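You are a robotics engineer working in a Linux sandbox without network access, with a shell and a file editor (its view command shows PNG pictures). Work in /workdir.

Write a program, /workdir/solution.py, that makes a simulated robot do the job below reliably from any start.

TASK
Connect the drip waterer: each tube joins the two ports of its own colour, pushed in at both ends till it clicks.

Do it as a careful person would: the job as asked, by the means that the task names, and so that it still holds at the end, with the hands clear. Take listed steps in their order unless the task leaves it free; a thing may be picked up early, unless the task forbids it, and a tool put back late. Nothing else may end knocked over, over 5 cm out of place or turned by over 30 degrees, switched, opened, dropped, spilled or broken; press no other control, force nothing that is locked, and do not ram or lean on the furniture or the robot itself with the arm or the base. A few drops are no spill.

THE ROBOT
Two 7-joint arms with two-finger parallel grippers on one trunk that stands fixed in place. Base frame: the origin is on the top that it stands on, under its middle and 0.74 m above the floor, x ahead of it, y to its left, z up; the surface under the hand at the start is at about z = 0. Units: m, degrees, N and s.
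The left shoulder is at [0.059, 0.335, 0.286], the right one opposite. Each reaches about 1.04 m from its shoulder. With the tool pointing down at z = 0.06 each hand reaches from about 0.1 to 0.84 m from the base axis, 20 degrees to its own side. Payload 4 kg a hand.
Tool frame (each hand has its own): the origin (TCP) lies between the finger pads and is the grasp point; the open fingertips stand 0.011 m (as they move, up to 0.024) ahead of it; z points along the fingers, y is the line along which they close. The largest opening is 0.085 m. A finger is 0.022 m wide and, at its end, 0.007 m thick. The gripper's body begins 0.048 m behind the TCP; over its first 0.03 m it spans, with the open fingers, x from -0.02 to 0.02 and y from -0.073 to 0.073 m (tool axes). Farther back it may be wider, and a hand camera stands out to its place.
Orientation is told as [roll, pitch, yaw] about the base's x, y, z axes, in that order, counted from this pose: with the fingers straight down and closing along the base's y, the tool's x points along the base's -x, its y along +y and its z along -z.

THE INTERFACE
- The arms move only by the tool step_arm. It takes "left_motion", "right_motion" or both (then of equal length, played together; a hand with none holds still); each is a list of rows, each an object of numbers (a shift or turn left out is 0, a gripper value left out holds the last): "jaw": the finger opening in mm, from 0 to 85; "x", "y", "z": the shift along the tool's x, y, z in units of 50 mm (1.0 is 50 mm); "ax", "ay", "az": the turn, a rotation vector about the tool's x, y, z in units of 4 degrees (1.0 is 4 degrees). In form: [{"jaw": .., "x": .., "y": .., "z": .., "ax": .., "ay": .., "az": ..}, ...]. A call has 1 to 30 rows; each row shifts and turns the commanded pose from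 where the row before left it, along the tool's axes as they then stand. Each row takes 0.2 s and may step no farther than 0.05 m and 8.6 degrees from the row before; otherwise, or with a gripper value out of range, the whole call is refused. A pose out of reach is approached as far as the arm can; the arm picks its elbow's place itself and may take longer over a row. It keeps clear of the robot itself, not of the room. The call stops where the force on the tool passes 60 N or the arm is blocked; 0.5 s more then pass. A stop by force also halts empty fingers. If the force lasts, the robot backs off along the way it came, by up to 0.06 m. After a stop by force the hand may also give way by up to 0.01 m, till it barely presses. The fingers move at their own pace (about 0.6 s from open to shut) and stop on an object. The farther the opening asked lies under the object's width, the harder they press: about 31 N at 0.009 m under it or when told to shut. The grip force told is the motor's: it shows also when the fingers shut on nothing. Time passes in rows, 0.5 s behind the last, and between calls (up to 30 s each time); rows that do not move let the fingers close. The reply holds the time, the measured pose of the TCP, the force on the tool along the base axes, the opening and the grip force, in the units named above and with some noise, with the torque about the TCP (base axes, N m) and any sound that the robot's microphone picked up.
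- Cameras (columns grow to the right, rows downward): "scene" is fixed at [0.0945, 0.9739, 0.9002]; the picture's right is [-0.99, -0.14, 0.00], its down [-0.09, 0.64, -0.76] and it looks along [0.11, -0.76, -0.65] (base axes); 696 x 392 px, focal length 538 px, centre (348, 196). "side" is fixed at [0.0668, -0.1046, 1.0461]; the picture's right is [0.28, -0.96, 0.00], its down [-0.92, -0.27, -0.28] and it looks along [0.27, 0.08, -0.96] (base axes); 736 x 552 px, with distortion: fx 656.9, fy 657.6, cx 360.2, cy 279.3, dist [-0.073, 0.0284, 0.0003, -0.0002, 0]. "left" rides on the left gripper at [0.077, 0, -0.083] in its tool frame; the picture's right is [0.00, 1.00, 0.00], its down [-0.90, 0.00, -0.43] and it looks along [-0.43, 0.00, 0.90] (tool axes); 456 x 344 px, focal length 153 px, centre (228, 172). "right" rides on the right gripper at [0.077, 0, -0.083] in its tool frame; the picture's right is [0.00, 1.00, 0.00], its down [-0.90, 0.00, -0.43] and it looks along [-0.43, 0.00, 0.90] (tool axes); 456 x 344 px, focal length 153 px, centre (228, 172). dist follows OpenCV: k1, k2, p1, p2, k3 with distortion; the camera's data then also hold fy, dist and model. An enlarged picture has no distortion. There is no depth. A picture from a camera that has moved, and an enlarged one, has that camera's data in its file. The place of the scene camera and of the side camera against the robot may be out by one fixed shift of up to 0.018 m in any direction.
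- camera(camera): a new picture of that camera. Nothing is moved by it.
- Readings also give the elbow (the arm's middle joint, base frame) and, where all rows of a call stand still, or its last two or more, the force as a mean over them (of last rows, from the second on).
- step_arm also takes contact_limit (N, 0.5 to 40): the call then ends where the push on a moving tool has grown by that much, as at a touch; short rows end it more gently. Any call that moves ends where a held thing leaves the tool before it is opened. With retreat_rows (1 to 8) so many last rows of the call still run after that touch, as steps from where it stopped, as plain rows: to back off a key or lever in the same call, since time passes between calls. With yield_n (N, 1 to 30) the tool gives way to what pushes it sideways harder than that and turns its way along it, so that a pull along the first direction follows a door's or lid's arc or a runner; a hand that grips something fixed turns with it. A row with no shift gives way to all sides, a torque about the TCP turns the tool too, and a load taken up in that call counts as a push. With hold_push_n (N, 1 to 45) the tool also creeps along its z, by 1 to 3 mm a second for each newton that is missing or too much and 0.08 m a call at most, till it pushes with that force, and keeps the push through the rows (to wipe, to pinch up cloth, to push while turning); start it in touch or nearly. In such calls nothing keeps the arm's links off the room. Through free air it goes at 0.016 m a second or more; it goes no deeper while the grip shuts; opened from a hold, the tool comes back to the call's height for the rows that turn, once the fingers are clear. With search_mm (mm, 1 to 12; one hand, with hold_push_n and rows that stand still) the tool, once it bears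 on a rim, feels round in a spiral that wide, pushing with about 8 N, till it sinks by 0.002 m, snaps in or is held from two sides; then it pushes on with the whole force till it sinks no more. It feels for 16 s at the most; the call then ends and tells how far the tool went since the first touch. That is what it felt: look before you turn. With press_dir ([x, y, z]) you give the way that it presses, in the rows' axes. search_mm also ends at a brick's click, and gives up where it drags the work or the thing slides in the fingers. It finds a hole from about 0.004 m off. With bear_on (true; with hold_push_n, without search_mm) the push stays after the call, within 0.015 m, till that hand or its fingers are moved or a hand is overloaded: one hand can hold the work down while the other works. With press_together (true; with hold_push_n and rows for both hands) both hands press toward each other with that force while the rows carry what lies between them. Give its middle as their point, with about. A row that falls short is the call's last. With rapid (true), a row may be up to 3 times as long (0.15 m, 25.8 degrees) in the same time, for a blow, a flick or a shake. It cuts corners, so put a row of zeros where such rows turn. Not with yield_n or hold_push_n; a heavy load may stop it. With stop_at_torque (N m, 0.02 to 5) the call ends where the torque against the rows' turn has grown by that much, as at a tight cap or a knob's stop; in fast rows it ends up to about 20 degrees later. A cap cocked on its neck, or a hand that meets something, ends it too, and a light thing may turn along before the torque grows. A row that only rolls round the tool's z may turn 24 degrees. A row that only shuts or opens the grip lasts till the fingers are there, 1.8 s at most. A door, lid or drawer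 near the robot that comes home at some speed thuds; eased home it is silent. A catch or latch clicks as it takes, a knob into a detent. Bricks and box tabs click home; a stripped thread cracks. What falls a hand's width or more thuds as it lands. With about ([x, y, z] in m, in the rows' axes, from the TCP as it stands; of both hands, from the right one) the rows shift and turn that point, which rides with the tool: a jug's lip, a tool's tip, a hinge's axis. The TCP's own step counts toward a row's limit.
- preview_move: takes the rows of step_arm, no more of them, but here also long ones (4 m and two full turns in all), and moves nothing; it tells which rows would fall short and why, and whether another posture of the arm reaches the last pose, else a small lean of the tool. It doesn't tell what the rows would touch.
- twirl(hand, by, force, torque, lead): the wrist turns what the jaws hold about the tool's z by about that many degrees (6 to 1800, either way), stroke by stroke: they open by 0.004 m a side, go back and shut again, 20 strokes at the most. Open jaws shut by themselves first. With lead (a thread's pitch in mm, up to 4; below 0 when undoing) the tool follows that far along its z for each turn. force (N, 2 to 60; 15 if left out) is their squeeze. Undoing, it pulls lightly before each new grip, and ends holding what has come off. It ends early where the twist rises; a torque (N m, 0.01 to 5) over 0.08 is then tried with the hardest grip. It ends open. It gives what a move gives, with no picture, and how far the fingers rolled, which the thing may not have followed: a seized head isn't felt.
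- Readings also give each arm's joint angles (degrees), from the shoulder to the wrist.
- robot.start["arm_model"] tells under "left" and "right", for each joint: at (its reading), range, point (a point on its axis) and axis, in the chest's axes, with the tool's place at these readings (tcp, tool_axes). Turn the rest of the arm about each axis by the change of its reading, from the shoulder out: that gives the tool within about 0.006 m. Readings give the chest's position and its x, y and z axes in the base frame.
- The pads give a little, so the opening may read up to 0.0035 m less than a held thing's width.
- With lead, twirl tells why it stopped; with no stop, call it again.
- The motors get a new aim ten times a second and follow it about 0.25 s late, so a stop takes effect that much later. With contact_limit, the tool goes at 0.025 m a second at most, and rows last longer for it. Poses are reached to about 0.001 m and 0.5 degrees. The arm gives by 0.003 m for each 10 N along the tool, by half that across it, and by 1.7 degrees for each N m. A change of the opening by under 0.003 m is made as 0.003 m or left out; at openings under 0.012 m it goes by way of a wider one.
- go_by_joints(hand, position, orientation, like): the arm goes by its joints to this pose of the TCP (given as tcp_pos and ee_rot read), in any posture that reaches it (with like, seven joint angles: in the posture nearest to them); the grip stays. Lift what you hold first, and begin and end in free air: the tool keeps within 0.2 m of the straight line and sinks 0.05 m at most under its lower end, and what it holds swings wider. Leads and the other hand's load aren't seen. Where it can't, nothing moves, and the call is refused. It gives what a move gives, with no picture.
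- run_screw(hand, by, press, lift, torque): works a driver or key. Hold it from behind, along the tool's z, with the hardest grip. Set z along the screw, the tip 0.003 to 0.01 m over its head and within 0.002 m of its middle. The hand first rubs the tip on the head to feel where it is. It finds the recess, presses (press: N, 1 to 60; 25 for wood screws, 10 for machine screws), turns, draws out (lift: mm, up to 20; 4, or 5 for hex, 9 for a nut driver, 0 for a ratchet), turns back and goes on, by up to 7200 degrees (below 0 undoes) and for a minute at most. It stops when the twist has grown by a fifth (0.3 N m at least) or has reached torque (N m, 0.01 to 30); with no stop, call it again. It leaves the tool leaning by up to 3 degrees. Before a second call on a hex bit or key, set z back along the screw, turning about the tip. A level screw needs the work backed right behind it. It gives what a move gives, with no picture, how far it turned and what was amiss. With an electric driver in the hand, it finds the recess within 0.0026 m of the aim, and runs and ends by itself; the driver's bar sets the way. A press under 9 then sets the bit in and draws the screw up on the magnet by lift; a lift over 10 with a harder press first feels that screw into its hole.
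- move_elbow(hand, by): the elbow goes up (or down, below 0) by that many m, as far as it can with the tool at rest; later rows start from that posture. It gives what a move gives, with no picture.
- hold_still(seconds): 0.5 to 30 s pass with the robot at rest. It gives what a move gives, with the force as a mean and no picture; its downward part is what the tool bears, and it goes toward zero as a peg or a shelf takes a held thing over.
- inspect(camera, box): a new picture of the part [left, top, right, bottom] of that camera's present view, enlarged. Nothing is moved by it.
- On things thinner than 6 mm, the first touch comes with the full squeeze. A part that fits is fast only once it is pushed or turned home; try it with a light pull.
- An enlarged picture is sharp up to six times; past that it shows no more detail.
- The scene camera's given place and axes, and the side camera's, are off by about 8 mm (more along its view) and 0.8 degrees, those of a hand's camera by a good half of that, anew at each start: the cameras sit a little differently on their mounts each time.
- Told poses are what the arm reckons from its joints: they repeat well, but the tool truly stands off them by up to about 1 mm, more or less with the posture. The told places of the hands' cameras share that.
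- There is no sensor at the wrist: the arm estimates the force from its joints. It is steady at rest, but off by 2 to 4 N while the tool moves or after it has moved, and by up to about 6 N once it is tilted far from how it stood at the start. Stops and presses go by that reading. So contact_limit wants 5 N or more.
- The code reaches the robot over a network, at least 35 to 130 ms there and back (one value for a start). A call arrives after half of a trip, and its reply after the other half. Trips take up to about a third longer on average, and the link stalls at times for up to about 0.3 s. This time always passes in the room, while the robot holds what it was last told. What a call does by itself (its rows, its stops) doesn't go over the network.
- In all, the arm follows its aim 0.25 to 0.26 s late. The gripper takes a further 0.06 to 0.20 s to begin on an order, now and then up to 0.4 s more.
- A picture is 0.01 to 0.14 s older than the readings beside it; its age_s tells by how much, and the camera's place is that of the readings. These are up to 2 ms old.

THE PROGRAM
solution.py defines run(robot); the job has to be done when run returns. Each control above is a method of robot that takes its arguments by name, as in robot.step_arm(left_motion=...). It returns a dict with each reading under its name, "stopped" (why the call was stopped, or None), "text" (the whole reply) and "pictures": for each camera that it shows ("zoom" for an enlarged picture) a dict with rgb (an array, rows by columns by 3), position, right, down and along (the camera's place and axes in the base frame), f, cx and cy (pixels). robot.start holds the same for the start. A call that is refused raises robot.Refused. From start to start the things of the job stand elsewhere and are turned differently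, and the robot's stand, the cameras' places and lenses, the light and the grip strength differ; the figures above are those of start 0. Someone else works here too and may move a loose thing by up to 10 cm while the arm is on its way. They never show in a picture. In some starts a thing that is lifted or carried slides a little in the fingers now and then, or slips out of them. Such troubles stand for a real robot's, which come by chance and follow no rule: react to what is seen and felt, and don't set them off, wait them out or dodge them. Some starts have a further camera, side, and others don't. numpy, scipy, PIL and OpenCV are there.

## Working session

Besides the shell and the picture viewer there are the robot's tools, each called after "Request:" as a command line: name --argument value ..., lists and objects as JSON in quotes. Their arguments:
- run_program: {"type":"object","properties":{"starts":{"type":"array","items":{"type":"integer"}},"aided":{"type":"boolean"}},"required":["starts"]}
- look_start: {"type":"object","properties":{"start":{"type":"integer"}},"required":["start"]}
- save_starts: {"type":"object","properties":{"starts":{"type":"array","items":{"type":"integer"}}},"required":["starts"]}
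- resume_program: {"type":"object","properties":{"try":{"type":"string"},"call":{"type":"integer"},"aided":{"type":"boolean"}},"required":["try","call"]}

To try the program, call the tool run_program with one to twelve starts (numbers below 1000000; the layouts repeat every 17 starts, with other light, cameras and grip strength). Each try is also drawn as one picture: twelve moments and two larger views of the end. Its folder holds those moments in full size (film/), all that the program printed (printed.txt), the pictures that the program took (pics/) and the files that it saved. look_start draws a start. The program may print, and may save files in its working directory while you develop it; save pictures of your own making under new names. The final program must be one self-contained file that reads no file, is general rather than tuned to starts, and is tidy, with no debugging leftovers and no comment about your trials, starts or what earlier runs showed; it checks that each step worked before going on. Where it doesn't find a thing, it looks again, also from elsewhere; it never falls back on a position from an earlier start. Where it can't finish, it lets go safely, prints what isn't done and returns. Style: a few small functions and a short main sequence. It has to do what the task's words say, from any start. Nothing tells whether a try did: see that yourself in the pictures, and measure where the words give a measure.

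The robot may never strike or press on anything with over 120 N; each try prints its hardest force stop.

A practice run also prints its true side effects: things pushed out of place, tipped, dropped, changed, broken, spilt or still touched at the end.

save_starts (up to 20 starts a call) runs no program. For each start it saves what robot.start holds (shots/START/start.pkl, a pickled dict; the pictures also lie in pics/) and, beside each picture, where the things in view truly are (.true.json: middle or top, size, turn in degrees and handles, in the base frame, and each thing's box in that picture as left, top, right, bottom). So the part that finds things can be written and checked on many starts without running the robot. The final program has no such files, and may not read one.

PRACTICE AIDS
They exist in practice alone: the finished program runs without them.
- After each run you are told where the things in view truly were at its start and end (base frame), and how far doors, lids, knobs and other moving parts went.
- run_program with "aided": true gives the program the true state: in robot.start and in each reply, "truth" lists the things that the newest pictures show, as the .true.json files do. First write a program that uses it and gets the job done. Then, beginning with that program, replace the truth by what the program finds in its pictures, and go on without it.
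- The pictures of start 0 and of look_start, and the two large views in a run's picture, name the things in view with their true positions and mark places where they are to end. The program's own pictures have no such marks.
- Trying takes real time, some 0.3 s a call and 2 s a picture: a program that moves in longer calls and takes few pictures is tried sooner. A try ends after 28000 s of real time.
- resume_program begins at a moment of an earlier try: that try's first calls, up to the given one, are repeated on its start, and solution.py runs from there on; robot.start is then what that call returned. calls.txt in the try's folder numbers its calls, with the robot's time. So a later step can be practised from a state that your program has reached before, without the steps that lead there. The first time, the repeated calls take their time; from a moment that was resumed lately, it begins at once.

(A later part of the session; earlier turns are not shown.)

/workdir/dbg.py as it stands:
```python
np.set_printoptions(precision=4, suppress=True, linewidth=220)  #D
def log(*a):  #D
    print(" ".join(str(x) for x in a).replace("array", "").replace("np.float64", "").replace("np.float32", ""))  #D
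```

```bash
cd /workdir && ls && cat build.sh && cat p1.py
```

```text
build.sh
core.py
core2.py
dbg.py
lib0.py
main_t.py
mont.py
p1.py
p2.py
p3.py
pics
runs
shots
solution.py
start0
t_a.py
t_cal.py
t_col.py
t_dim.py
t_lay.py
t_pano.py
t_plan.py
t_reach.py
t_ring.py
t_sur.py
t_top.py
tmp
tools_geo.py
tools_io.py
tools_kin.py
tools_montage.py
cat p1.py dbg.py p2.py p3.py > solution.py
"""Connect the drip waterer: push both couplers of every tube into the two ports of its colour.

Lengths are in metres and angles in degrees. A lean is (yaw, tilt, roll) of a hand; a pose is (x, y, yaw).
"""
import itertools
from collections import namedtuple

import cv2
import numpy as np
from scipy import ndimage
from scipy.optimize import least_squares, minimize
from scipy.spatial.transform import Rotation

UP = np.array([0.0, 0.0, 1.0])
FINGERS_DOWN = np.diag([-1.0, 1.0, -1.0])
# Hue and its spread for each tube, shortest first, so that later tubes lie round the earlier ones.
HUES = {"white": None, "yellow": (48, 11), "blue": (223, 16), "green": (131, 25), "red": (0, 12)}
PORT_HEIGHT, RING_OUTER, RING_INNER = 0.036, 0.0147, 0.0059
COUPLER_RADIUS, COUPLER_HALF, STEM_LENGTH, TUBE_RADIUS = 0.0075, 0.012, 0.011, 0.003

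End = namedtuple("End", "colour centre yaw")


class Setback(Exception):
    """A step did not work; the hand lets go and the job is looked over again."""


# ---------------------------------------------------------------- geometry

def heading(yaw):
    return np.array([np.cos(np.radians(yaw)), np.sin(np.radians(yaw)), 0.0])


def frame(yaw):
    """Rows: ahead, left and up for something that faces along yaw."""
    return np.array([heading(yaw), heading(yaw + 90), UP])


def attitude(yaw, tilt, roll):
    """Tool axes for a hand that faces along yaw, leans back by tilt and rolls about that heading."""
    return Rotation.from_euler("yxz", [-tilt, roll, yaw], degrees=True).as_matrix() @ FINGERS_DOWN


def ramp(x, zero, one):
    return np.clip((x - zero) / (one - zero), 0, 1)


def lattice(*axes):
    return np.stack(np.meshgrid(*axes, indexing="ij"), -1).reshape(-1, len(axes))


def circles(yaw, radii, angles):
    """Points (angles by radii by 3) on upright circles that face along yaw; angle 0 is the top."""
    angles = np.radians(angles)[:, None]
    return (np.cos(angles) * UP - np.sin(angles) * heading(yaw + 90))[:, None] * np.asarray(radii)[:, None]


def barrel(*sections):
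    """Corners of an eight-sided body along x, from its (x, half width) sections."""
    angles = np.radians(np.arange(22.5, 360, 45))
    return np.array([[x, r * 1.082 * np.cos(a), r * 1.082 * np.sin(a)] for x, r in sections for a in angles])


BODY = barrel((-0.012, 0.0065), (-0.011, 0.0075), (0.011, 0.0075), (0.012, 0.0065))
BOOT = barrel((-0.020, 0.0037), (-0.012, 0.0046))
STEM = barrel((0.012, 0.0028), (0.022, 0.0028), (0.023, 0.002))
TAIL = barrel((-0.040, 0.008), (-0.020, 0.0037))


class Station:
    """A thing with ports. Its pose is that of the middle of the face that bears them, looking into it."""

    def __init__(self, name, ports, blocks, least_tilt=10, leeway=0.15):
        self.name, self.ports, self.least_tilt, self.leeway = name, ports, least_tilt, leeway
        self.blocks = [((near, -half, 0), (far, half, top)) for near, far, half, top in blocks]
        self.joined = set()
        self.pose = self.home = None

    def open_ports(self):
        return [colour for colour in self.ports if colour not in self.joined]

    def at(self, local, pose=None):
        """Points given in this station's own axes, as places in the room."""
        x, y, yaw = self.pose if pose is None else pose
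        return np.asarray(local) @ frame(yaw) + [x, y, 0]

    def port(self, colour, pose=None):
        return self.at([0, self.ports[colour], PORT_HEIGHT], pose)

    def boxes(self):
        plugs = [((-0.032, self.ports[c] - COUPLER_RADIUS, PORT_HEIGHT - COUPLER_RADIUS),
                  (0, self.ports[c] + COUPLER_RADIUS, PORT_HEIGHT + COUPLER_RADIUS)) for c in self.joined]
        return np.array(self.blocks + plugs)

    def gap(self, points, pose=None):
        """The least distance from these points to the station; below zero where one is inside."""
        x, y, yaw = self.pose if pose is None else pose
        local = ((points - [x, y, 0]) @ frame(yaw).T)[:, None]
        boxes = self.boxes()
        beyond = np.maximum(boxes[:, 0] - local, local - boxes[:, 1])
        return (np.linalg.norm(np.maximum(beyond, 0), axis=-1) + np.minimum(beyond.max(-1), 0)).min()


def make_stations():
    """The kit: where each port sits to the left of its face's middle, and blocks (near, far, half width, top)."""
    planter = [(0, 0.13, 0.08, 0.075), (0.03, 0.13, 0.08, 0.155)]
    return [Station("pump", {"white": 0.08, "blue": 0.04, "red": 0.0, "green": -0.04, "yellow": -0.08}, [(0, 0.075, 0.104, 0.072)], leeway=0.005),
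            Station("canister", {"white": 0.0}, [(0, 0.23, 0.055, 0.128), (0.01, 0.21, 0.025, 0.166)], least_tilt=25),
            Station("left planter", {"red": 0.04, "blue": -0.04}, planter),
            Station("right planter", {"yellow": 0.04, "green": -0.04}, planter)]


# ---------------------------------------------------------------- seeing

class View:
    """A hand camera's picture, with its pose corrected for how the camera sits on its mount."""

    def __init__(self, picture, mount):
        self.picture, self.rgb, self.tints = picture, picture["rgb"], {}
        told = np.column_stack([picture["right"], picture["down"], picture["along"]])
        self.origin = picture["position"] + told @ mount[:3]
        self.axes = (Rotation.from_matrix(told) * Rotation.from_rotvec(mount[3:])).as_matrix()
        self.f, self.centre = picture["f"], np.array([picture["cx"], picture["cy"]])

    def project(self, points):
        local = (points - self.origin) @ self.axes
        return self.centre + self.f * local[..., :2] / np.maximum(local[..., 2:], 1e-3)

    def onto(self, pixels, point, normal):
        """Where the rays through these pixels meet a plane."""
        flat = (pixels - self.centre) / self.f
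        rays = np.concatenate([flat, np.ones_like(flat[..., :1])], -1) @ self.axes.T
        return self.origin + rays * ((point - self.origin) @ normal / (rays @ normal))[..., None]

    def sample(self, image, points):
        """Values of an image of this view at points in the room; zero outside the picture."""
        pixels = (self.project(points) - 0.5).astype(np.float32)
        flat = np.resize(pixels, (pixels.size // 2048 + 1, 1024, 2))
        values = cv2.remap(np.asarray(image, np.float32), flat, None, cv2.INTER_LINEAR)
        return values.reshape(-1, *image.shape[2:])[:pixels.size // 2].reshape(pixels.shape[:-1] + image.shape[2:])

    def tint(self, colour):
        """How much each pixel looks like this colour, from 0 to 1."""
        if not self.tints:
            smooth = cv2.GaussianBlur(self.rgb.astype(np.float32) / 255, (0, 0), 0.7)
            hue, saturation, value = cv2.split(cv2.cvtColor(smooth, cv2.COLOR_RGB2HSV))
            for name, band in HUES.items():
                if band is None:
                    self.tints[name] = ramp(saturation, 0.28, 0.18) * ramp(value, 0.25, 0.40)
                else:
                    off = np.abs((hue - band[0] + 180) % 360 - 180)
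                    self.tints[name] = ramp(off, band[1] + 3, band[1] - 3) * ramp(saturation, 0.25, 0.42) * ramp(value, 0.06, 0.12)
        return self.tints[colour]

    def blank(self, station):
        """Take a station out of the tints, so that it is not mistaken for anything else."""
        for (low, high), colour in itertools.product(station.boxes(), HUES):
            corners = self.project(station.at(lattice(*zip(low - 0.002, high + 0.002))))
            cv2.fillConvexPoly(self.tint(colour), cv2.convexHull(corners.astype(np.int32)), 0)


def spot_rings(view, colour):
    """The likeliest open ports of this colour in a picture, as (score, centre)."""
    tint = view.tint(colour)
    places = lattice(np.arange(0.3, 0.72, 0.002), np.arange(-0.48, 0.48, 0.002), [PORT_HEIGHT])
    places = places[(view.sample(tint, places[:, None] + [0.01 * UP, -0.01 * UP]) > 0.3).all(1)]
    places = places[view.sample(view.rgb, places).max(1) < 0.8 * view.sample(view.rgb, places + 0.01 * UP).max(1)]
    scores = np.zeros(len(places))
    for yaw in range(-30, 31, 10):
        points = places[:, None, None] + circles(yaw, [0.002, 0.0085, 0.012, 0.019], np.arange(0, 360, 30))
        rgb, coloured = view.sample(view.rgb, points), view.sample(tint, points)
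        paint = np.median(rgb[:, :, 1:3], (1, 2), keepdims=True) + 1
        alike = (coloured * ramp(np.linalg.norm(rgb - paint, axis=-1) / np.linalg.norm(paint, axis=-1), 0.35, 0.15)).mean(1)
        scores = np.maximum(scores, coloured[..., 1:3].mean((1, 2)) * (1 - alike[:, 0]) * (1 - alike[:, 3]))
    found = []
    while scores.max(initial=0) > 0.55 and len(found) < 4:
        found.append((scores.max(), places[scores.argmax()]))
        scores[np.linalg.norm(places - found[-1][1], axis=1) < 0.02] = 0
    return found


def ring_edges(view, centre, yaw):
    """Pixels on the outer and inner rim of a port's ring, and the radius that each should have."""
    angles = np.arange(0, 360, 7.5)
    paint = np.median(view.sample(view.rgb, centre + circles(yaw, [0.009, 0.011], angles)), (0, 1))
    pixels, radii = [], []
    for radius, span in ((RING_OUTER, 0.0035), (RING_INNER, -0.002)):
        points = centre + circles(yaw, radius + np.linspace(-span, span, 41), angles)
        change = np.linalg.norm(view.sample(view.rgb, points) - paint, axis=-1)
        slope = ndimage.gaussian_filter1d(change, 2.5, axis=1, order=1)
        k = slope.argmax(1)
        sound = (k > 2) & (k < 38) & (change[:, 0] < 0.3 * np.linalg.norm(paint)) & (slope.max(1) > 0.8)
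        pixels.append(view.project(points[np.arange(len(k)), k])[sound])
        radii.append(np.full(sound.sum(), radius))
    return np.concatenate(pixels), np.concatenate(radii)


def ring_misfit(view, edges, centre, yaw):
    """How far, in millimetres, each of these edge pixels lies off its rim."""
    return (np.linalg.norm(view.onto(edges[0], centre, heading(yaw)) - centre, axis=1) - edges[1]) * 1000


def fit_rings(view, station, pose, centres):
    """A station's pose from the rims of its rings, given roughly as {colour: centre}, and the share of rim that fits."""
    for _ in range(4):
        edges = {colour: ring_edges(view, centre, pose[2]) for colour, centre in centres.items()}
        if sum(len(radii) for _, radii in edges.values()) < 20:
            return pose, 0.0
        fit = least_squares(lambda p: np.concatenate([ring_misfit(view, e, station.port(c, p), p[2]) for c, e in edges.items()]),
                            pose, loss="soft_l1", f_scale=0.3, x_scale=[0.001, 0.001, 1])
        pose, centres = fit.x, {colour: station.port(colour, fit.x) for colour in centres}
    return pose, (np.abs(fit.fun) < 1.0).sum() / (96 * len(centres))


def locate(view, station):
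    """The pose of a station from its open ports in a picture, and the colours of the ports seen."""
    rings = [(colour, score, centre) for colour in station.ports for score, centre in spot_rings(view, colour)
             if station.pose is None or np.linalg.norm(centre - station.port(colour)) < station.leeway]
    best = (0.0, None, {})
    for colour, _, centre in rings:
        def fellows(pose):
            return {c: other for c, _, other in rings if np.linalg.norm(other - station.port(c, pose)) < 0.007}

        poses = [np.r_[(centre - station.ports[colour] * heading(yaw + 90))[:2], yaw] for yaw in sorted(range(-44, 45, 2), key=abs)]
        pose = max(poses, key=lambda p: len(fellows(p)))
        centres = fellows(pose)
        if len(centres) >= len(best[2]):
            pose, share = fit_rings(view, station, pose, centres)
            if share > 0.4 and abs(pose[2]) < 60 and share * len(centres) > best[0]:
                best = (share * len(centres), pose, centres)
    return best[1], list(best[2])


def fit_mount(views, pump, fingers):
    """How a camera sits on its mount, and the pump's pose, from views of its open ports taken from several sides.

    fingers is (view, point between the fingertips, column of that view about which they are mirrored).
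    """
    sightings = []
    for k, view in enumerate(views):
        for colour in pump.open_ports():
            for centre in [c for _, c in spot_rings(view, colour) if np.linalg.norm(c - pump.port(colour)) < 0.03][:1]:
                for _ in range(3):
                    edges = ring_edges(view, centre, pump.pose[2])
                    centre = least_squares(lambda c: np.r_[ring_misfit(view, edges, c, pump.pose[2]), c - centre], centre,
                                           loss="soft_l1", f_scale=0.3, x_scale=0.001).x
                if len(edges[1]) > 50:
                    sightings.append((k, colour, edges))
    if len({k for k, _, _ in sightings}) < 4:
        raise Setback("the pump's rings were not seen from enough sides")

    def misfit(x):
        mount, pose, slack = x[:6], x[6:9], x[9:].reshape(-1, 3)
        moved = [View(view.picture, mount) for view in views]
        rims = np.concatenate([ring_misfit(moved[k], edges, pump.port(c, pose) + slack[k], pose[2]) for k, c, edges in sightings])
        aside = View(fingers[0].picture, mount).project(fingers[1])[0] - fingers[2]
        return np.r_[rims / (1 + (rims / 0.6) ** 2) ** 0.25, aside * 3, mount[:3] * 200, mount[3:] * 100, slack.ravel() * 2000]

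    scale = np.r_[[0.001] * 3, [0.005] * 3, 0.001, 0.001, 1, [0.001] * 3 * len(views)]
    x = least_squares(misfit, np.r_[np.zeros(6), pump.pose, np.zeros(3 * len(views))], x_scale=scale, xtol=1e-4, ftol=1e-4).x
    log("   mount", x[:9], len(sightings), np.abs(x[9:]).max())  #D
    return x[:6], x[6:9]


def mirror_column(view, middle):
    """The column of a picture about which the fingers, with this point between them, are mirror images."""
    column, row = np.round(view.project(middle)).astype(int)
    grey = cv2.GaussianBlur(view.rgb[max(row - 20, 0):row + 70].astype(np.float32).mean(2), (0, 0), 1.2)
    slope = np.clip(np.gradient(grey, axis=1), -4, 4)
    columns = np.arange(max(column - 70, 110), min(column + 70, grey.shape[1] - 110))
    scores = [-(slope[:, c + 45:c + 110] * slope[:, c - 110:c - 45][:, ::-1]).sum() for c in columns]
    return columns[np.argmax(scores)]


def coupler_match(view, colour, centre, yaw):
    """How well a coupler at this place explains the picture: (outline, dark stem), each from 0 to 1."""
    shapes = [view.project(centre + part @ frame(yaw)) - 0.5 for part in (BODY, BOOT, STEM, TAIL)]
    halo = int(0.003 * view.f / max((centre - view.origin) @ view.axes[:, 2], 0.05)) + 1
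    low = np.floor(np.vstack(shapes[:3]).min(0)).astype(int) - halo - 1
    high = np.ceil(np.vstack(shapes[:3]).max(0)).astype(int) + halo + 2
    if low.min() < 0 or high[0] > view.rgb.shape[1] or high[1] > view.rgb.shape[0]:
        return 0.0, 0.0
    window = np.s_[low[1]:high[1], low[0]:high[0]]
    tint, grey = view.tint(colour)[window], view.rgb[window].max(2)
    scale = max(1, 160 // max(tint.shape))
    masks = []
    for shape in shapes:
        mask = np.zeros((tint.shape[0] * scale, tint.shape[1] * scale), np.uint8)
        corners = np.round(((shape - low + 0.5) * scale - 0.5) * 16).astype(np.int32)
        cv2.fillConvexPoly(mask, cv2.convexHull(corners), 255, cv2.LINE_AA, 4)
        masks.append(cv2.resize(mask, tint.shape[::-1], interpolation=cv2.INTER_AREA) / np.float32(255))
    solid = np.maximum(masks[0], masks[1])
    around = np.clip(cv2.dilate(solid, np.ones((2 * halo + 1,) * 2)) - np.maximum(solid, masks[3]), 0, 1)
    stem = np.clip(masks[2] - solid, 0, 1)
    dark = (1 - tint) * ramp(grey / ((grey * solid).sum() / solid.sum() + 1), 0.75, 0.45)
    return (tint * solid).sum() / (solid.sum() + (tint * around).sum()), (dark * stem).sum() / (stem.sum() + 1)


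def fit_coupler(view, colour, near):
    """The coupler that lies on the table near a point, and how well it matches."""
    def match(x):
        centre = np.array([x[0], x[1], COUPLER_RADIUS])
        return np.dot(coupler_match(view, colour, centre, x[2]), [0.9, 0.1])

    def polish(yaw):
        start = np.array([near[0], near[1], yaw])
        simplex = np.vstack([start, start + np.diag([0.002, 0.002, 8])])
        x = minimize(lambda x: -match(x), start, method="Nelder-Mead", options={"initial_simplex": simplex, "fatol": 2e-4, "xatol": 9}).x
        return End(colour, np.array([x[0], x[1], COUPLER_RADIUS]), (x[2] + 180) % 360 - 180), match(x)

    def tube_behind(end):
        line = np.linspace(0.022, 0.036, 8)[:, None] * heading(end.yaw)
        return (view.sample(view.tint(colour), end.centre - 0.002 * UP - line) - view.sample(view.tint(colour), end.centre + line)).mean()

    yaw = max(range(0, 360, 15), key=lambda yaw: match([near[0], near[1], yaw]))
    return max(polish(yaw), polish(yaw + 180), key=lambda fit: fit[1] + 0.2 * tube_behind(fit[0]))


def spot_couplers(view, colour):
    """The couplers of this colour that lie on the table in a picture, the surest first."""
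    xs, ys = np.arange(0.09, 0.62, 0.001), np.arange(-0.46, 0.46, 0.001)
    places = lattice(xs, ys, [COUPLER_RADIUS]).reshape(len(xs), len(ys), 3)
    depth = ndimage.distance_transform_edt(ndimage.binary_closing(view.sample(view.tint(colour), places) > 0.5))
    labels, _ = ndimage.label(depth > 5.5)
    found = []
    for k, box in enumerate(ndimage.find_objects(labels), 1):
        core = labels[box] == k
        if depth[box][core].max() < 17 and max(core.shape) < 90:
            found.append(fit_coupler(view, colour, np.average(places[box][core], 0, (depth[box][core] - 5.5) ** 3)))
    if any(0.6 < m < 0.8 for e, m in found): log("   couplers", colour, [(e.centre[:2], round(e.yaw), round(m, 2)) for e, m in found if m > 0.6])  #D
    ends = []
    for end, match in sorted(found, key=lambda fit: -fit[1]):
        if match > 0.7 and all(np.linalg.norm(end.centre - other.centre) > 0.012 for other in ends):
            ends.append(end)
    return ends


def trace(view, end):
    """Points on the tube behind a coupler: (distance from the coupler, point, yaw toward it)."""
    point, yaw = end.centre * [1, 1, 0] + TUBE_RADIUS * UP - 0.025 * heading(end.yaw), end.yaw
    for distance in np.arange(0.035, 0.24, 0.01):
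        yaws = yaw + np.arange(-45, 46, 5)
        rays = point - np.array([heading(a) for a in yaws])[:, None] * np.arange(0.004, 0.025, 0.002)[:, None]
        cover = view.sample(cv2.GaussianBlur(view.tint(end.colour), (0, 0), 1.5), rays).mean(1)
        if cover.max() < 0.25:
            return
        yaw = yaws[cover.argmax()]
        point = point - 0.01 * heading(yaw)
        yield distance, point, yaw


def other_tubes(view, colour):
    return np.max([view.tint(other) for other in HUES if other != colour], 0)


def crowded(view, others, centre, yaw, radius, jaw):
    """Whether another tube lies where the fingers would come down beside this point."""
    reach = np.arange(radius + 0.002, jaw / 2000 + 0.0085, 0.001)
    prints = lattice(np.arange(-0.014, 0.0141, 0.001), np.r_[-reach, reach], [0]) @ frame(yaw)
    return (view.sample(others, centre * [1, 1, 0] + 0.004 * UP + prints) > 0.5).sum() > 20


def sight_socket(view, colour, port, yaw, roll):
    """Where a port's socket is, seen through the gap between the fingers; None if it is not near that place."""
    shifts = lattice([0], np.arange(-0.007, 0.0071, 0.00025), np.arange(-0.006, 0.0061, 0.00025)) @ frame(yaw)
    around, top = np.arange(0, 360, 15), roll + np.arange(-24, 25, 6)
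    pairs = np.vstack([circles(yaw, [RING_INNER - 0.0005, RING_INNER + 0.0005], around), circles(yaw, [0.0028, 0.0037], around),
                       circles(yaw, [RING_OUTER - 0.0005, RING_OUTER + 0.0005], top)])
    rgb = view.sample(view.rgb, port + shifts[:, None, None] + pairs)
    scores = np.tanh(np.linalg.norm(rgb[:, :, 0] - rgb[:, :, 1], axis=-1) / 40).mean(1)
    socket = port + shifts[scores.argmax()]
    painted = view.sample(view.tint(colour), socket + circles(yaw, [0.008, 0.010, 0.012], top)).mean()
    log("   socket", frame(yaw) @ (socket - port) * 1000, round(scores.max(), 2), round(painted, 2))  #D
    return view.onto(view.project(socket), port, UP) if scores.max() > 0.45 and painted > 0.3 else None
```

```bash
cd /workdir && cat dbg.py p2.py
```

```text
np.set_printoptions(precision=4, suppress=True, linewidth=220)  #D
def log(*a):  #D
    print(" ".join(str(x) for x in a).replace("array", "").replace("np.float64", "").replace("np.float32", ""))  #D


# ---------------------------------------------------------------- moving

def hand_outline():
    """Points on the outside of a slightly open gripper and of its camera, in tool axes."""
    depth, half_x, half_y = np.array([(-0.2, 0.05, 0.05), (-0.10, 0.045, 0.05), (-0.078, 0.045, 0.067), (-0.075, 0.02, 0.067),
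                                      (-0.067, 0.02, 0.067), (-0.027, 0.02, 0.042), (-0.013, 0.013, 0.028),
                                      (0.012, 0.011, 0.025), (0.024, 0.011, 0.018)]).T
    border = [p for p in lattice(np.linspace(-1, 1, 3), np.linspace(-1, 1, 9)) if np.abs(p).max() == 1]
    gripper = [(a * np.interp(z, depth, half_x), b * np.interp(z, depth, half_y), z) for z in np.arange(0.024, -0.2, -0.008) for a, b in border]
    return np.vstack([gripper, lattice(np.linspace(0.05, 0.11, 5), np.linspace(-0.03, 0.03, 5), [-0.11, -0.065])])


HAND = hand_outline()


def grip_place(point, lean, jaw):
    """Where the TCP goes for the fingertips to straddle a point and all but touch the table."""
    axes = attitude(*lean)
    tips = lattice([-0.011, 0.011], np.array([-1, 1]) * (jaw / 2000 + 0.007), [0.024]) @ axes.T
    return point + axes[:, 2] * (0.001 - tips[:, 2].min() - point[2]) / axes[2, 2]


class Arm:
    """One arm with its hand and camera."""

    def __init__(self, robot, name):
        self.robot, self.name, self.side = robot, name, 1 if name == "left" else -1
        self.model = {key: np.array(value) for key, value in robot.start["arm_model"][name].items()}
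        self.chest = np.array(robot.start["chest position"])
        self.mount, self.calibrated = np.zeros(6), False
        self.read(robot.start)
        self.lean = np.array([robot.start[name + "_ee_rot"][2], 0.0, 0.0])

    def read(self, reply):
        self.place = np.array(reply[self.name + "_tcp_pos"])
        self.axes = Rotation.from_euler("xyz", reply[self.name + "_ee_rot"], degrees=True).as_matrix() @ FINGERS_DOWN
        self.joints = np.array(reply[self.name + "_joint angles"])
        self.force = np.array(reply[self.name + "_force"])
        self.opening = reply[self.name + "_opening"]
        if reply.get("stopped") or reply.get("heard"): log("     >", reply.get("stopped"), reply.get("heard"), self.place, self.force, reply["time"])  #D
        return reply

    def natural(self, yaw):
        """The same heading, counted the way round that this wrist can turn."""
        return self.side * ((self.side * yaw + 45) % 360 - 45)

    def forward(self, joints):
        """The tool's place and axes, and the elbow's place, at these joint angles."""
        model, turn, shift = self.model, np.eye(3), self.chest
        turns = Rotation.from_rotvec(model["axis"] * (joints - model["at"])[:, None], degrees=True).as_matrix()
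        for k, (point, own) in enumerate(zip(model["point"], turns)):
            if k == 3:
                elbow = turn @ point + shift
            shift, turn = shift + turn @ (point - own @ point), turn @ own
        return turn @ model["tcp"] + shift, turn @ model["tool_axes"].T, elbow

    def strain(self, q, elbow):
        """How near a posture comes to each of its bounds: 0 is at ease, 1 is as far as it should go."""
        outward = (elbow[1] * self.side - (0.40 if self.side > 0 else 0.355)) / 0.035
        return np.maximum(0, [(45 - q[5]) / 22, (q[5] - 95) / 16, (abs(q[6]) - 135) / 25, (q[3] - 130) / 11, outward])

    def posture(self, place, lean):
        """Joint angles for a pose, with the elbow in and the wrist well bent, and their strain."""
        axes = attitude(*lean)

        def cost(q):
            p, a, elbow = self.forward(q)
            return np.r_[(p - place) * 1000, (a - axes).ravel() * 80, self.strain(q, elbow) * 0.3, (q[2] + 15) * 0.003]

        low, high = (self.model["range"] + [3, -3]).T
        low[5] = 15
        seed = np.clip(np.r_[self.joints[:6], self.joints[6] - self.side * (lean[0] - self.lean[0])], low + 1, high - 1)
        fit = least_squares(cost, seed, bounds=(low, high), x_scale=10.0, xtol=1e-4, ftol=1e-4, max_nfev=80)
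        return fit.x, np.abs(fit.fun[:12]).max() + self.strain(fit.x, self.forward(fit.x)[2]).max()

    def fly(self, place, lean, stride=0.13):
        """Go through free air along a straight line, in short hops between chosen postures."""
        start, goal = np.r_[self.place, self.lean], np.r_[place, lean]
        count = int(max(np.linalg.norm((goal - start)[:3]) / stride, np.abs(goal - start)[3:].max() / 50)) + 1
        for aim in np.linspace(start, goal, count + 1)[1:]:
            joints, strain = self.posture(aim[:3], aim[3:])
            reached, axes, _ = self.forward(joints)
            angles = Rotation.from_matrix(axes @ FINGERS_DOWN).as_euler("xyz", degrees=True)
            if strain > 1.2: log("     fly", self.name, aim, "strain %.2f" % strain, joints.round())  #D
            try:
                reply = self.robot.go_by_joints(hand=self.name, position=reached.tolist(), orientation=angles.tolist(), like=joints.tolist())
            except self.robot.Refused as refusal:
                raise Setback(f"the {self.name} arm found no way: {refusal}")
            self.lean = aim[3:]
            if self.read(reply)["stopped"]:
                raise Setback(f"the {self.name} arm was stopped: {reply['stopped']}")

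    def glide(self, place, lean=None, pace=0.02, **options):
        """Move the tool in a straight line, by at most pace a row, turning it to a lean if one is given."""
        turn = np.zeros(3)
        if lean is not None:
            self.lean, turn = np.array(lean, float), Rotation.from_matrix(self.axes.T @ attitude(*lean)).as_rotvec()
        shift, rows = place - self.place, []
        count = min(30, int(max(np.linalg.norm(shift) / pace, np.degrees(np.linalg.norm(turn)) / 6)) + 1)
        for k in range(count):
            axes = self.axes @ Rotation.from_rotvec(turn * k / count).as_matrix()
            rows.append(dict(zip(("x", "y", "z", "ax", "ay", "az"), (np.r_[axes.T @ shift / 0.05, np.degrees(turn) / 4] / count).tolist())))
        return self.step(rows, **options)

    def step(self, rows, **options):
        return self.read(self.robot.step_arm(**{self.name + "_motion": rows}, **options))

    def jaw(self, millimetres):
        self.step([{"jaw": millimetres}, {}])

    def rest(self, seconds=0.6):
        self.read(self.robot.hold_still(seconds=seconds))

    def look(self, point, zoom):
        """An enlarged view about a point in the room."""
        local = self.axes.T @ (point - self.place) - [0.077, 0, -0.083]
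        depth, half = max(local @ [-0.43, 0, 0.903], 0.01), np.array([228, 172]) / zoom
        middle = np.clip([228, 172] + 153 * np.array([local[1], local @ [-0.903, 0, -0.43]]) / depth, half, [456, 344] - half)
        box = [int(round(v)) for v in (*(middle - half), *(middle + half))]
        return View(self.robot.inspect(camera=self.name, box=box)["pictures"]["zoom"], self.mount)

    def panorama(self):
        """One sharp view of all that lies in front of the fingers, pieced together from enlarged pictures."""
        whole, f, centre = np.zeros((688, 1368, 3), np.uint8), 459.0, np.array([684.0, 516.0])
        for top, left in itertools.product((0, 114), (0, 152, 304)):
            tile = self.robot.inspect(camera=self.name, box=[left, top, left + 152, top + 115])["pictures"]["zoom"]
            scale = f / tile["f"]
            shift = centre - 0.5 - scale * (np.array([tile["cx"], tile["cy"]]) - 0.5)
            cv2.warpAffine(tile["rgb"], np.c_[np.eye(2) * scale, shift], whole.shape[1::-1], whole, borderMode=cv2.BORDER_TRANSPARENT)
        return View({**tile, "rgb": whole, "f": f, "cx": centre[0], "cy": centre[1]}, self.mount)
```

```bash
cd /workdir && cat p3.py && cat t_plan.py
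```

```text
# ---------------------------------------------------------------- the job

LOOKOUTS = [(0.28, 0.0, 0.38), (0.42, 0.14, 0.38), (0.42, -0.14, 0.38)]
WORK_HALF_WIDTH, TRAVEL_HEIGHT, CARRY_HEIGHT = 0.462, 0.21, 0.105
STAND_OFF, PUSH, GRIP_JAW = 0.026, 18, 22


class Job:
    """What is known of the table, and the steps that change it. One arm works while the other is parked."""

    def __init__(self, robot):
        self.arms = {1: Arm(robot, "left"), -1: Arm(robot, "right")}
        self.stations = make_stations()
        self.pump = self.stations[0]
        self.arm, self.view, self.ends, self.awkward = self.arms[1], None, [], []

    def open_ports(self, colours=HUES):
        return [(station, colour) for colour in colours for station in self.stations if colour in station.open_ports()]

    # Looking

    def use(self, arm):
        if arm is not self.arm:
            self.park(self.arm)
        self.arm = arm
        if not arm.calibrated:
            self.calibrate(arm)

    def park(self, arm):
        arm.fly([arm.place[0], arm.place[1], max(arm.place[2], TRAVEL_HEIGHT)], arm.lean) if arm.place[2] < TRAVEL_HEIGHT - 0.02 else None
        arm.fly([0.56, 0.36 * arm.side, 0.48], [30 * arm.side, 25, 0], 0.2)

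    def overlook(self, lookout):
        self.arm.fly(lookout, [0, 12, 0], 0.2)
        self.arm.rest()
        return self.arm.panorama()

    def find_pump(self):
        self.park(self.arms[-self.arm.side])
        for lookout in LOOKOUTS:
            self.pump.pose, colours = locate(self.overlook(lookout), self.pump)
            if len(colours) >= 3:
                return
        self.pump.pose = None
        raise Setback("the pump was not found")

    def calibrate(self, arm):
        """Measure how the camera sits on the hand, from the pump's rings and from the fingers themselves."""
        middle, views = self.pump.at([0, 0, PORT_HEIGHT]), []
        arm.mount = np.zeros(6)
        arm.fly(middle + [-0.16, 0, 0.22], [0, 15, 0], 0.2)
        arm.jaw(15)
        tips = arm.place + arm.axes @ [0.011, 0, 0.012]
        fingers = arm.look(tips, 6)
        arm.jaw(85)
        for yaw, tilt, back, up in (0, 15, 0.12, 0.14), (-30, 15, 0.11, 0.11), (0, 0, 0.07, 0.12), (30, 15, 0.11, 0.11), (0, 35, 0.08, 0.07):
            yaw += self.pump.pose[2]
            arm.fly(middle - back * heading(yaw) + up * UP, [yaw, tilt, 0])
            arm.rest(0.8)
            views.append(arm.look(middle, 2.4))
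        arm.fly(middle + [-0.12, 0, 0.2], [0, 15, 0])
        arm.mount, self.pump.pose = fit_mount(views, self.pump, (fingers, tips, mirror_column(fingers, tips)))
        arm.calibrated = True

    def survey(self):
        """Find the open ports and the loose couplers, looking from further places while any is missing."""
        seen, self.ends = set(), []
        for lookout in LOOKOUTS:
            view = self.overlook(lookout)
            self.view = view if lookout is LOOKOUTS[0] else self.view
            for station in self.stations:
                pose, colours = locate(view, station)
                if colours and station not in seen:
                    seen.add(station)
                    if station.pose is None or max(np.linalg.norm(station.port(c, pose) - station.port(c)) for c in colours) > 0.005:
                        station.pose = station.home = pose
                        log("  ", station.name, "at", pose)  #D
                if station.pose is not None:
                    view.blank(station)
            for colour in HUES:
                for end in spot_couplers(view, colour) if self.open_ports([colour]) else ():
                    known = [e for e in self.ends if e.colour == colour]
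                    if len(known) < len(self.open_ports([colour])) and all(np.linalg.norm(e.centre - end.centre) > 0.02 for e in known):
                        self.ends.append(end)
            if len(self.ends) == len(self.open_ports()) and all(station in seen for station, _ in self.open_ports()):
                return
        if any(station.pose is None for station in self.stations):
            raise Setback("a planter or the canister was not found")

    # Planning

    def gap(self, points, skip=None):
        """The least distance from points to the stations and to the sides of the work area."""
        return min([WORK_HALF_WIDTH - np.abs(points[:, 1]).max()] + [s.gap(points) for s in self.stations if s is not skip and s.pose is not None])

    def trouble(self, arm, places, lean, skip=None):
        """How awkward these places are for a hand at this lean: 0 is at ease, over 1 will not do."""
        points = HAND @ attitude(*lean).T
        tight = max(0, (0.02 - min(self.gap(points + place, skip) for place in places)) / 0.016)
        wrist = places[0] - 0.31 * attitude(*lean)[:, 2] - arm.chest - self.arms[-arm.side].model["point"][1]
        tight = max(tight, (0.27 - np.linalg.norm(wrist)) / 0.05)
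        return tight if tight > 1 else max([tight] + [arm.posture(place, lean)[1] for place in places])

    def easiest(self, arm, options, skip=None):
        """Of (penalty, places, lean) options, the (cost, lean) of the easiest that will do; the cost is infinite if none does."""
        best = (np.inf, None)
        for penalty, places, lean in sorted(options, key=lambda option: option[0]):
            if penalty < best[0]:
                trouble = self.trouble(arm, places, lean, skip)
                best = min(best, (penalty + trouble if trouble <= 1 else np.inf, lean), key=lambda option: option[0])
        return best

    def port_lean(self, arm, station, colour, tilt):
        """The (cost, lean) with which a hand can bring a coupler up to a port and push it home."""
        yaw, options = station.pose[2], []
        seat = station.port(colour) - (COUPLER_HALF + 0.002) * heading(yaw)
        if tilt < station.least_tilt or self.gap(seat - np.outer([0.03, 0.045, 0.06], heading(yaw)), station) < 0.008:
            return np.inf, None
        for roll in (0, 8, -8, 16, -16, 24, -24):
            place = seat - 0.02 * attitude(yaw, tilt, roll)[:, 2]
            options.append((abs(roll) / 60, [place, place - STAND_OFF * heading(yaw)], (yaw, tilt, roll)))
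        return self.easiest(arm, options, station)

    def plan(self, arm, end, station):
        """The leans for picking an end up and for plugging it in, or None if that can't be done from where it lies."""
        if any(np.linalg.norm(end.centre - spot) < 0.008 for spot in self.awkward):
            return None
        if crowded(self.view, other_tubes(self.view, end.colour), end.centre, end.yaw, COUPLER_RADIUS, GRIP_JAW):
            return None
        plans = []
        for tilt in (10, 16, 22, 28):
            push_cost, push = self.port_lean(arm, station, end.colour, tilt)
            leans = [(arm.natural(end.yaw), tilt, roll) for roll in (0, 8, -8, 15, -15) if push]
            pick_cost, pick = self.easiest(arm, [(abs(lean[2]) / 20, [grip_place(end.centre, lean, GRIP_JAW)], lean) for lean in leans])
            if pick:
                plans.append((pick_cost + push_cost + abs(tilt - 16) / 60, pick, push))
        return min(plans)[1:] if plans else None

    def hand_for(self, station, colour):
        """The left hand serves the left one of a tube's two ports, so that the tube ends up in a plain bow."""
        other = next(s for s in self.stations if colour in s.ports and s is not station)
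        return self.arms[1 if station.pose[1] > other.pose[1] else -1]

    def tasks(self):
        """Each loose end with the station that it belongs in; tubes that are half done come first."""
        tasks = []
        for colour in sorted(HUES, key=lambda c: len(self.open_ports([c]))):
            stations = sorted((s for s, _ in self.open_ports([colour])), key=lambda s: s.pose[1])
            ends = sorted((e for e in self.ends if e.colour == colour), key=lambda e: e.centre[1] + 0.1 * heading(e.yaw)[1])
            if len(ends) == 1 and ends[0].yaw > 0:
                stations = stations[-1:]
            tasks += sorted(zip(ends, stations), key=lambda task: self.hand_for(task[1], colour) is not self.arm)
        return tasks

    # Handling

    def descend_on(self, arm, point, lean, jaw):
        self.use(arm)
        arm.fly(point * [1, 1, 0] + TRAVEL_HEIGHT * UP, lean, 0.2)
        arm.jaw(jaw)
        arm.fly(point + 0.065 * UP, lean)
        arm.rest()

    def grip(self, arm, place, lean, width):
        """Come straight down to a place and shut the fingers there on something of this width."""
        arm.glide(place + 0.018 * UP, lean)
        arm.rest(0.5)
        arm.glide(place, lean, pace=0.004, contact_limit=8)
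        arm.rest(0.5)
        log("   down", (arm.place - place) * 1000, arm.force)  #D
        if np.linalg.norm(arm.place - place) > 0.0035:
            raise Setback("the fingers met something on their way down")
        arm.jaw(0)
        log("   grip", arm.opening, arm.force)  #D
        if not width - 0.0035 < arm.opening < width + 0.0022:
            raise Setback(f"the fingers shut to {arm.opening * 1000:.1f} mm")

    def pick(self, arm, end, lean):
        """Take a coupler from the table; returns where its middle is in the tool's axes."""
        self.descend_on(arm, grip_place(end.centre, lean, GRIP_JAW), lean, 40)
        view = arm.look(end.centre, 5)
        near, match = fit_coupler(view, end.colour, end.centre)
        turn = (near.yaw - end.yaw + 180) % 360 - 180
        log("   close", (near.centre - end.centre)[:2] * 1000, round(turn, 1), round(match, 2))  #D
        try:
            if match < 0.8 or abs(turn) > 20 or np.linalg.norm(near.centre - end.centre) > 0.012:
                raise Setback("the coupler does not lie as it seemed to")
            lean = (lean[0] + turn, *lean[1:])
            arm.jaw(GRIP_JAW)
            self.grip(arm, grip_place(near.centre - 0.002 * heading(near.yaw), lean, GRIP_JAW), lean, 2 * COUPLER_RADIUS)
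        except Setback:
            self.awkward.append(end.centre)
            raise
        arm.look(near.centre, 6)  #D
        return arm.axes.T @ (near.centre - arm.place)

    def carry(self, arm, place, lean):
        """Lift what the hand holds and bring it to carrying height over a place, round the stations."""
        width = arm.opening
        if arm.glide(arm.place * [1, 1, 0] + CARRY_HEIGHT * UP, contact_limit=15)["stopped"]:
            raise Setback("the tube is caught")
        start, goal = np.r_[arm.place, arm.lean], np.r_[place[:2], CARRY_HEIGHT, lean]

        def margin(route):
            poses = np.vstack([np.linspace(a, b, 8) for a, b in zip(route, route[1:])])[2:-2]
            return min(0.02, min(self.gap(pose[:3] + HAND @ attitude(*pose[3:]).T) for pose in poses))

        routes = [[start, goal]] + [[start, start + (goal - start) * share + [-back, 0, up, 0, 0, 0], goal]
                                    for back, up, share in itertools.product((0.04, 0.08, 0.12), (0, 0.05), (0.5, 0.8, 0.2))]
        route = max(routes, key=margin)
        log("   route", len(route), round(margin(route), 3))  #D
        for pose in route[1:]:
            arm.fly(pose[:3], pose[3:], 0.1)
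        if arm.opening < width - 0.002:
            raise Setback("it slipped out of the fingers")

    def plug(self, arm, hold, station, colour, lean):
        """Carry the held coupler to its port and push it in till it clicks."""
        ahead, offset = heading(lean[0]), attitude(*lean) @ hold + COUPLER_HALF * heading(lean[0])
        port = station.port(colour)
        self.carry(arm, port - offset - STAND_OFF * ahead, lean)
        if arm.glide(port - offset - STAND_OFF * ahead - 0.002 * UP, lean, contact_limit=10)["stopped"]:
            raise Setback("the hand met something in front of the port")
        arm.rest()
        port = sight_socket(arm.look(arm.place + arm.axes @ hold + 0.004 * UP, 6), colour, port, lean[0], lean[2])
        if port is None:
            raise Setback(f"the {colour} port is not where it was")
        arm.glide(port - offset - (STEM_LENGTH + 0.005) * ahead, lean)
        arm.rest(0.5)
        arm.glide(port - offset - (STEM_LENGTH + 0.002) * ahead, lean)
        log("   ready", frame(lean[0]) @ (arm.place + offset - port) * 1000, arm.force, arm.joints)  #D
        reply = arm.step([{}] * 3, hold_push_n=PUSH, search_mm=5, press_dir=(arm.axes.T @ ahead).tolist())
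        log("   pushed", frame(lean[0]) @ (arm.place + offset - port) * 1000, arm.force, reply.get("heard"), [l for l in reply["text"].split("\n") if not l.startswith(("left", "right", "chest", "heard", "stopped"))])  #D
        arm.look(arm.place + arm.axes @ hold + 0.004 * UP, 6)  #D
        home = arm.place
        for k in range(4):  #D
            arm.step([dict(zip("xyz", (arm.axes.T @ ahead * -0.0007 / 0.05).tolist())), {}, {}])  #D
            log("   pull", frame(lean[0]) @ (arm.place - home) * 1000, frame(lean[0]) @ arm.force)  #D
            if arm.force @ ahead > 6: break  #D
        arm.glide(home)  #D
        if reply.get("heard") != "snap":
            raise Setback("no click")
        station.joined.add(colour)

    def let_go(self):
        """Open the fingers a little and lift the hand clear."""
        arm = self.arm
        arm.jaw(max(GRIP_JAW, arm.opening * 1000 + 6))
        if arm.place[2] < CARRY_HEIGHT:
            arm.glide(arm.place + 0.06 * UP)
        if arm.place[2] < TRAVEL_HEIGHT:
            arm.fly(arm.place * [1, 1, 0] + TRAVEL_HEIGHT * UP, arm.lean)

    def connect(self, end, station, pick, push):
        arm = self.hand_for(station, end.colour)
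        log("connect", end.colour, end.centre[:2], "to", station.name, arm.name, np.round(pick), np.round(push))  #D
        hold = self.pick(arm, end, pick)
        source = arm.place, arm.lean
        try:
            self.plug(arm, hold, station, end.colour, push)
        except Setback:
            if arm.opening > 0.01:
                if arm.place[2] < 0.07:
                    arm.glide(arm.place - 0.02 * heading(arm.lean[0]), pace=0.002, contact_limit=8)
                self.carry(arm, *source)
                arm.glide(source[0] + 0.002 * UP, contact_limit=8)
            raise

    def advance(self):
        """Do the next thing that brings the job nearer its end."""
        for end, station in self.tasks():
            plan = self.plan(self.hand_for(station, end.colour), end, station)
            if plan:
                return self.connect(end, station, *plan)
            log("   no plan for", end.colour, end.centre[:2], round(end.yaw), station.name)  #D
        raise StopIteration


def run(robot):
    job = Job(robot)
    job.find_pump()
    job.use(job.arm)
    for _ in range(16):
        job.survey()
        if not job.open_ports():
            break
        try:
            job.advance()
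        except Setback as setback:
            print("Setback:", setback)
        except StopIteration:
            break
        job.let_go()
    job.park(job.arm)
    print("." * 1500)  #D
    print("open:", [(s.name, c) for s, c in job.open_ports()])
import pickle, time, sys, glob
exec(open('solution.py').read())
def data(s): return pickle.load(open((glob.glob(f'runs/008_start{s}/data.pkl')+glob.glob(f'runs/007_start{s}/data.pkl'))[0],'rb'))
res=pickle.load(open('tmp/sur.pkl','rb'))
class Rb: pass
def job(s):
    rb=Rb(); rb.start=pickle.load(open(f'shots/{s}/start.pkl','rb'))
    J=Job(rb); J.view=View(data(s)['left','pano'],res[s][0])
    for st,p in zip(J.stations,res[s][1]): st.pose=st.home=p; J.view.blank(st)
    J.ends=[End(*e) for e in res[s][2]]
    return J
if __name__=='__main__':
  for s in range(17):
    J=job(s); t0=time.time(); out=[]
    for e,st in J.tasks():
        a=J.hand_for(st,e.colour); p=J.plan(a,e,st)
        if p: out.append(f"{e.colour[0]}{a.name[0].upper()} {p[0][1]}/{p[0][2]}/{p[1][2]}")
        else:
            why='crowd' if crowded(J.view, other_tubes(J.view, e.colour), e.centre, e.yaw, COUPLER_RADIUS, GRIP_JAW) else 'PORT' if not any(J.port_lean(a,st,e.colour,t)[1] for t in (10,16,22,28)) else 'reach'
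            out.append(f"{e.colour[0]}{a.name[0].upper()} {why}")
    print(s,' | '.join(out),round(time.time()-t0,1))
  for a in J.arms.values(): print(a.posture(np.array([0.56, 0.36 * a.side, 0.48]), [30 * a.side, 25, 0]), a.posture(np.array(LOOKOUTS[1]),[0,12,0]), a.posture(np.array(LOOKOUTS[2]),[0,12,0]))
```

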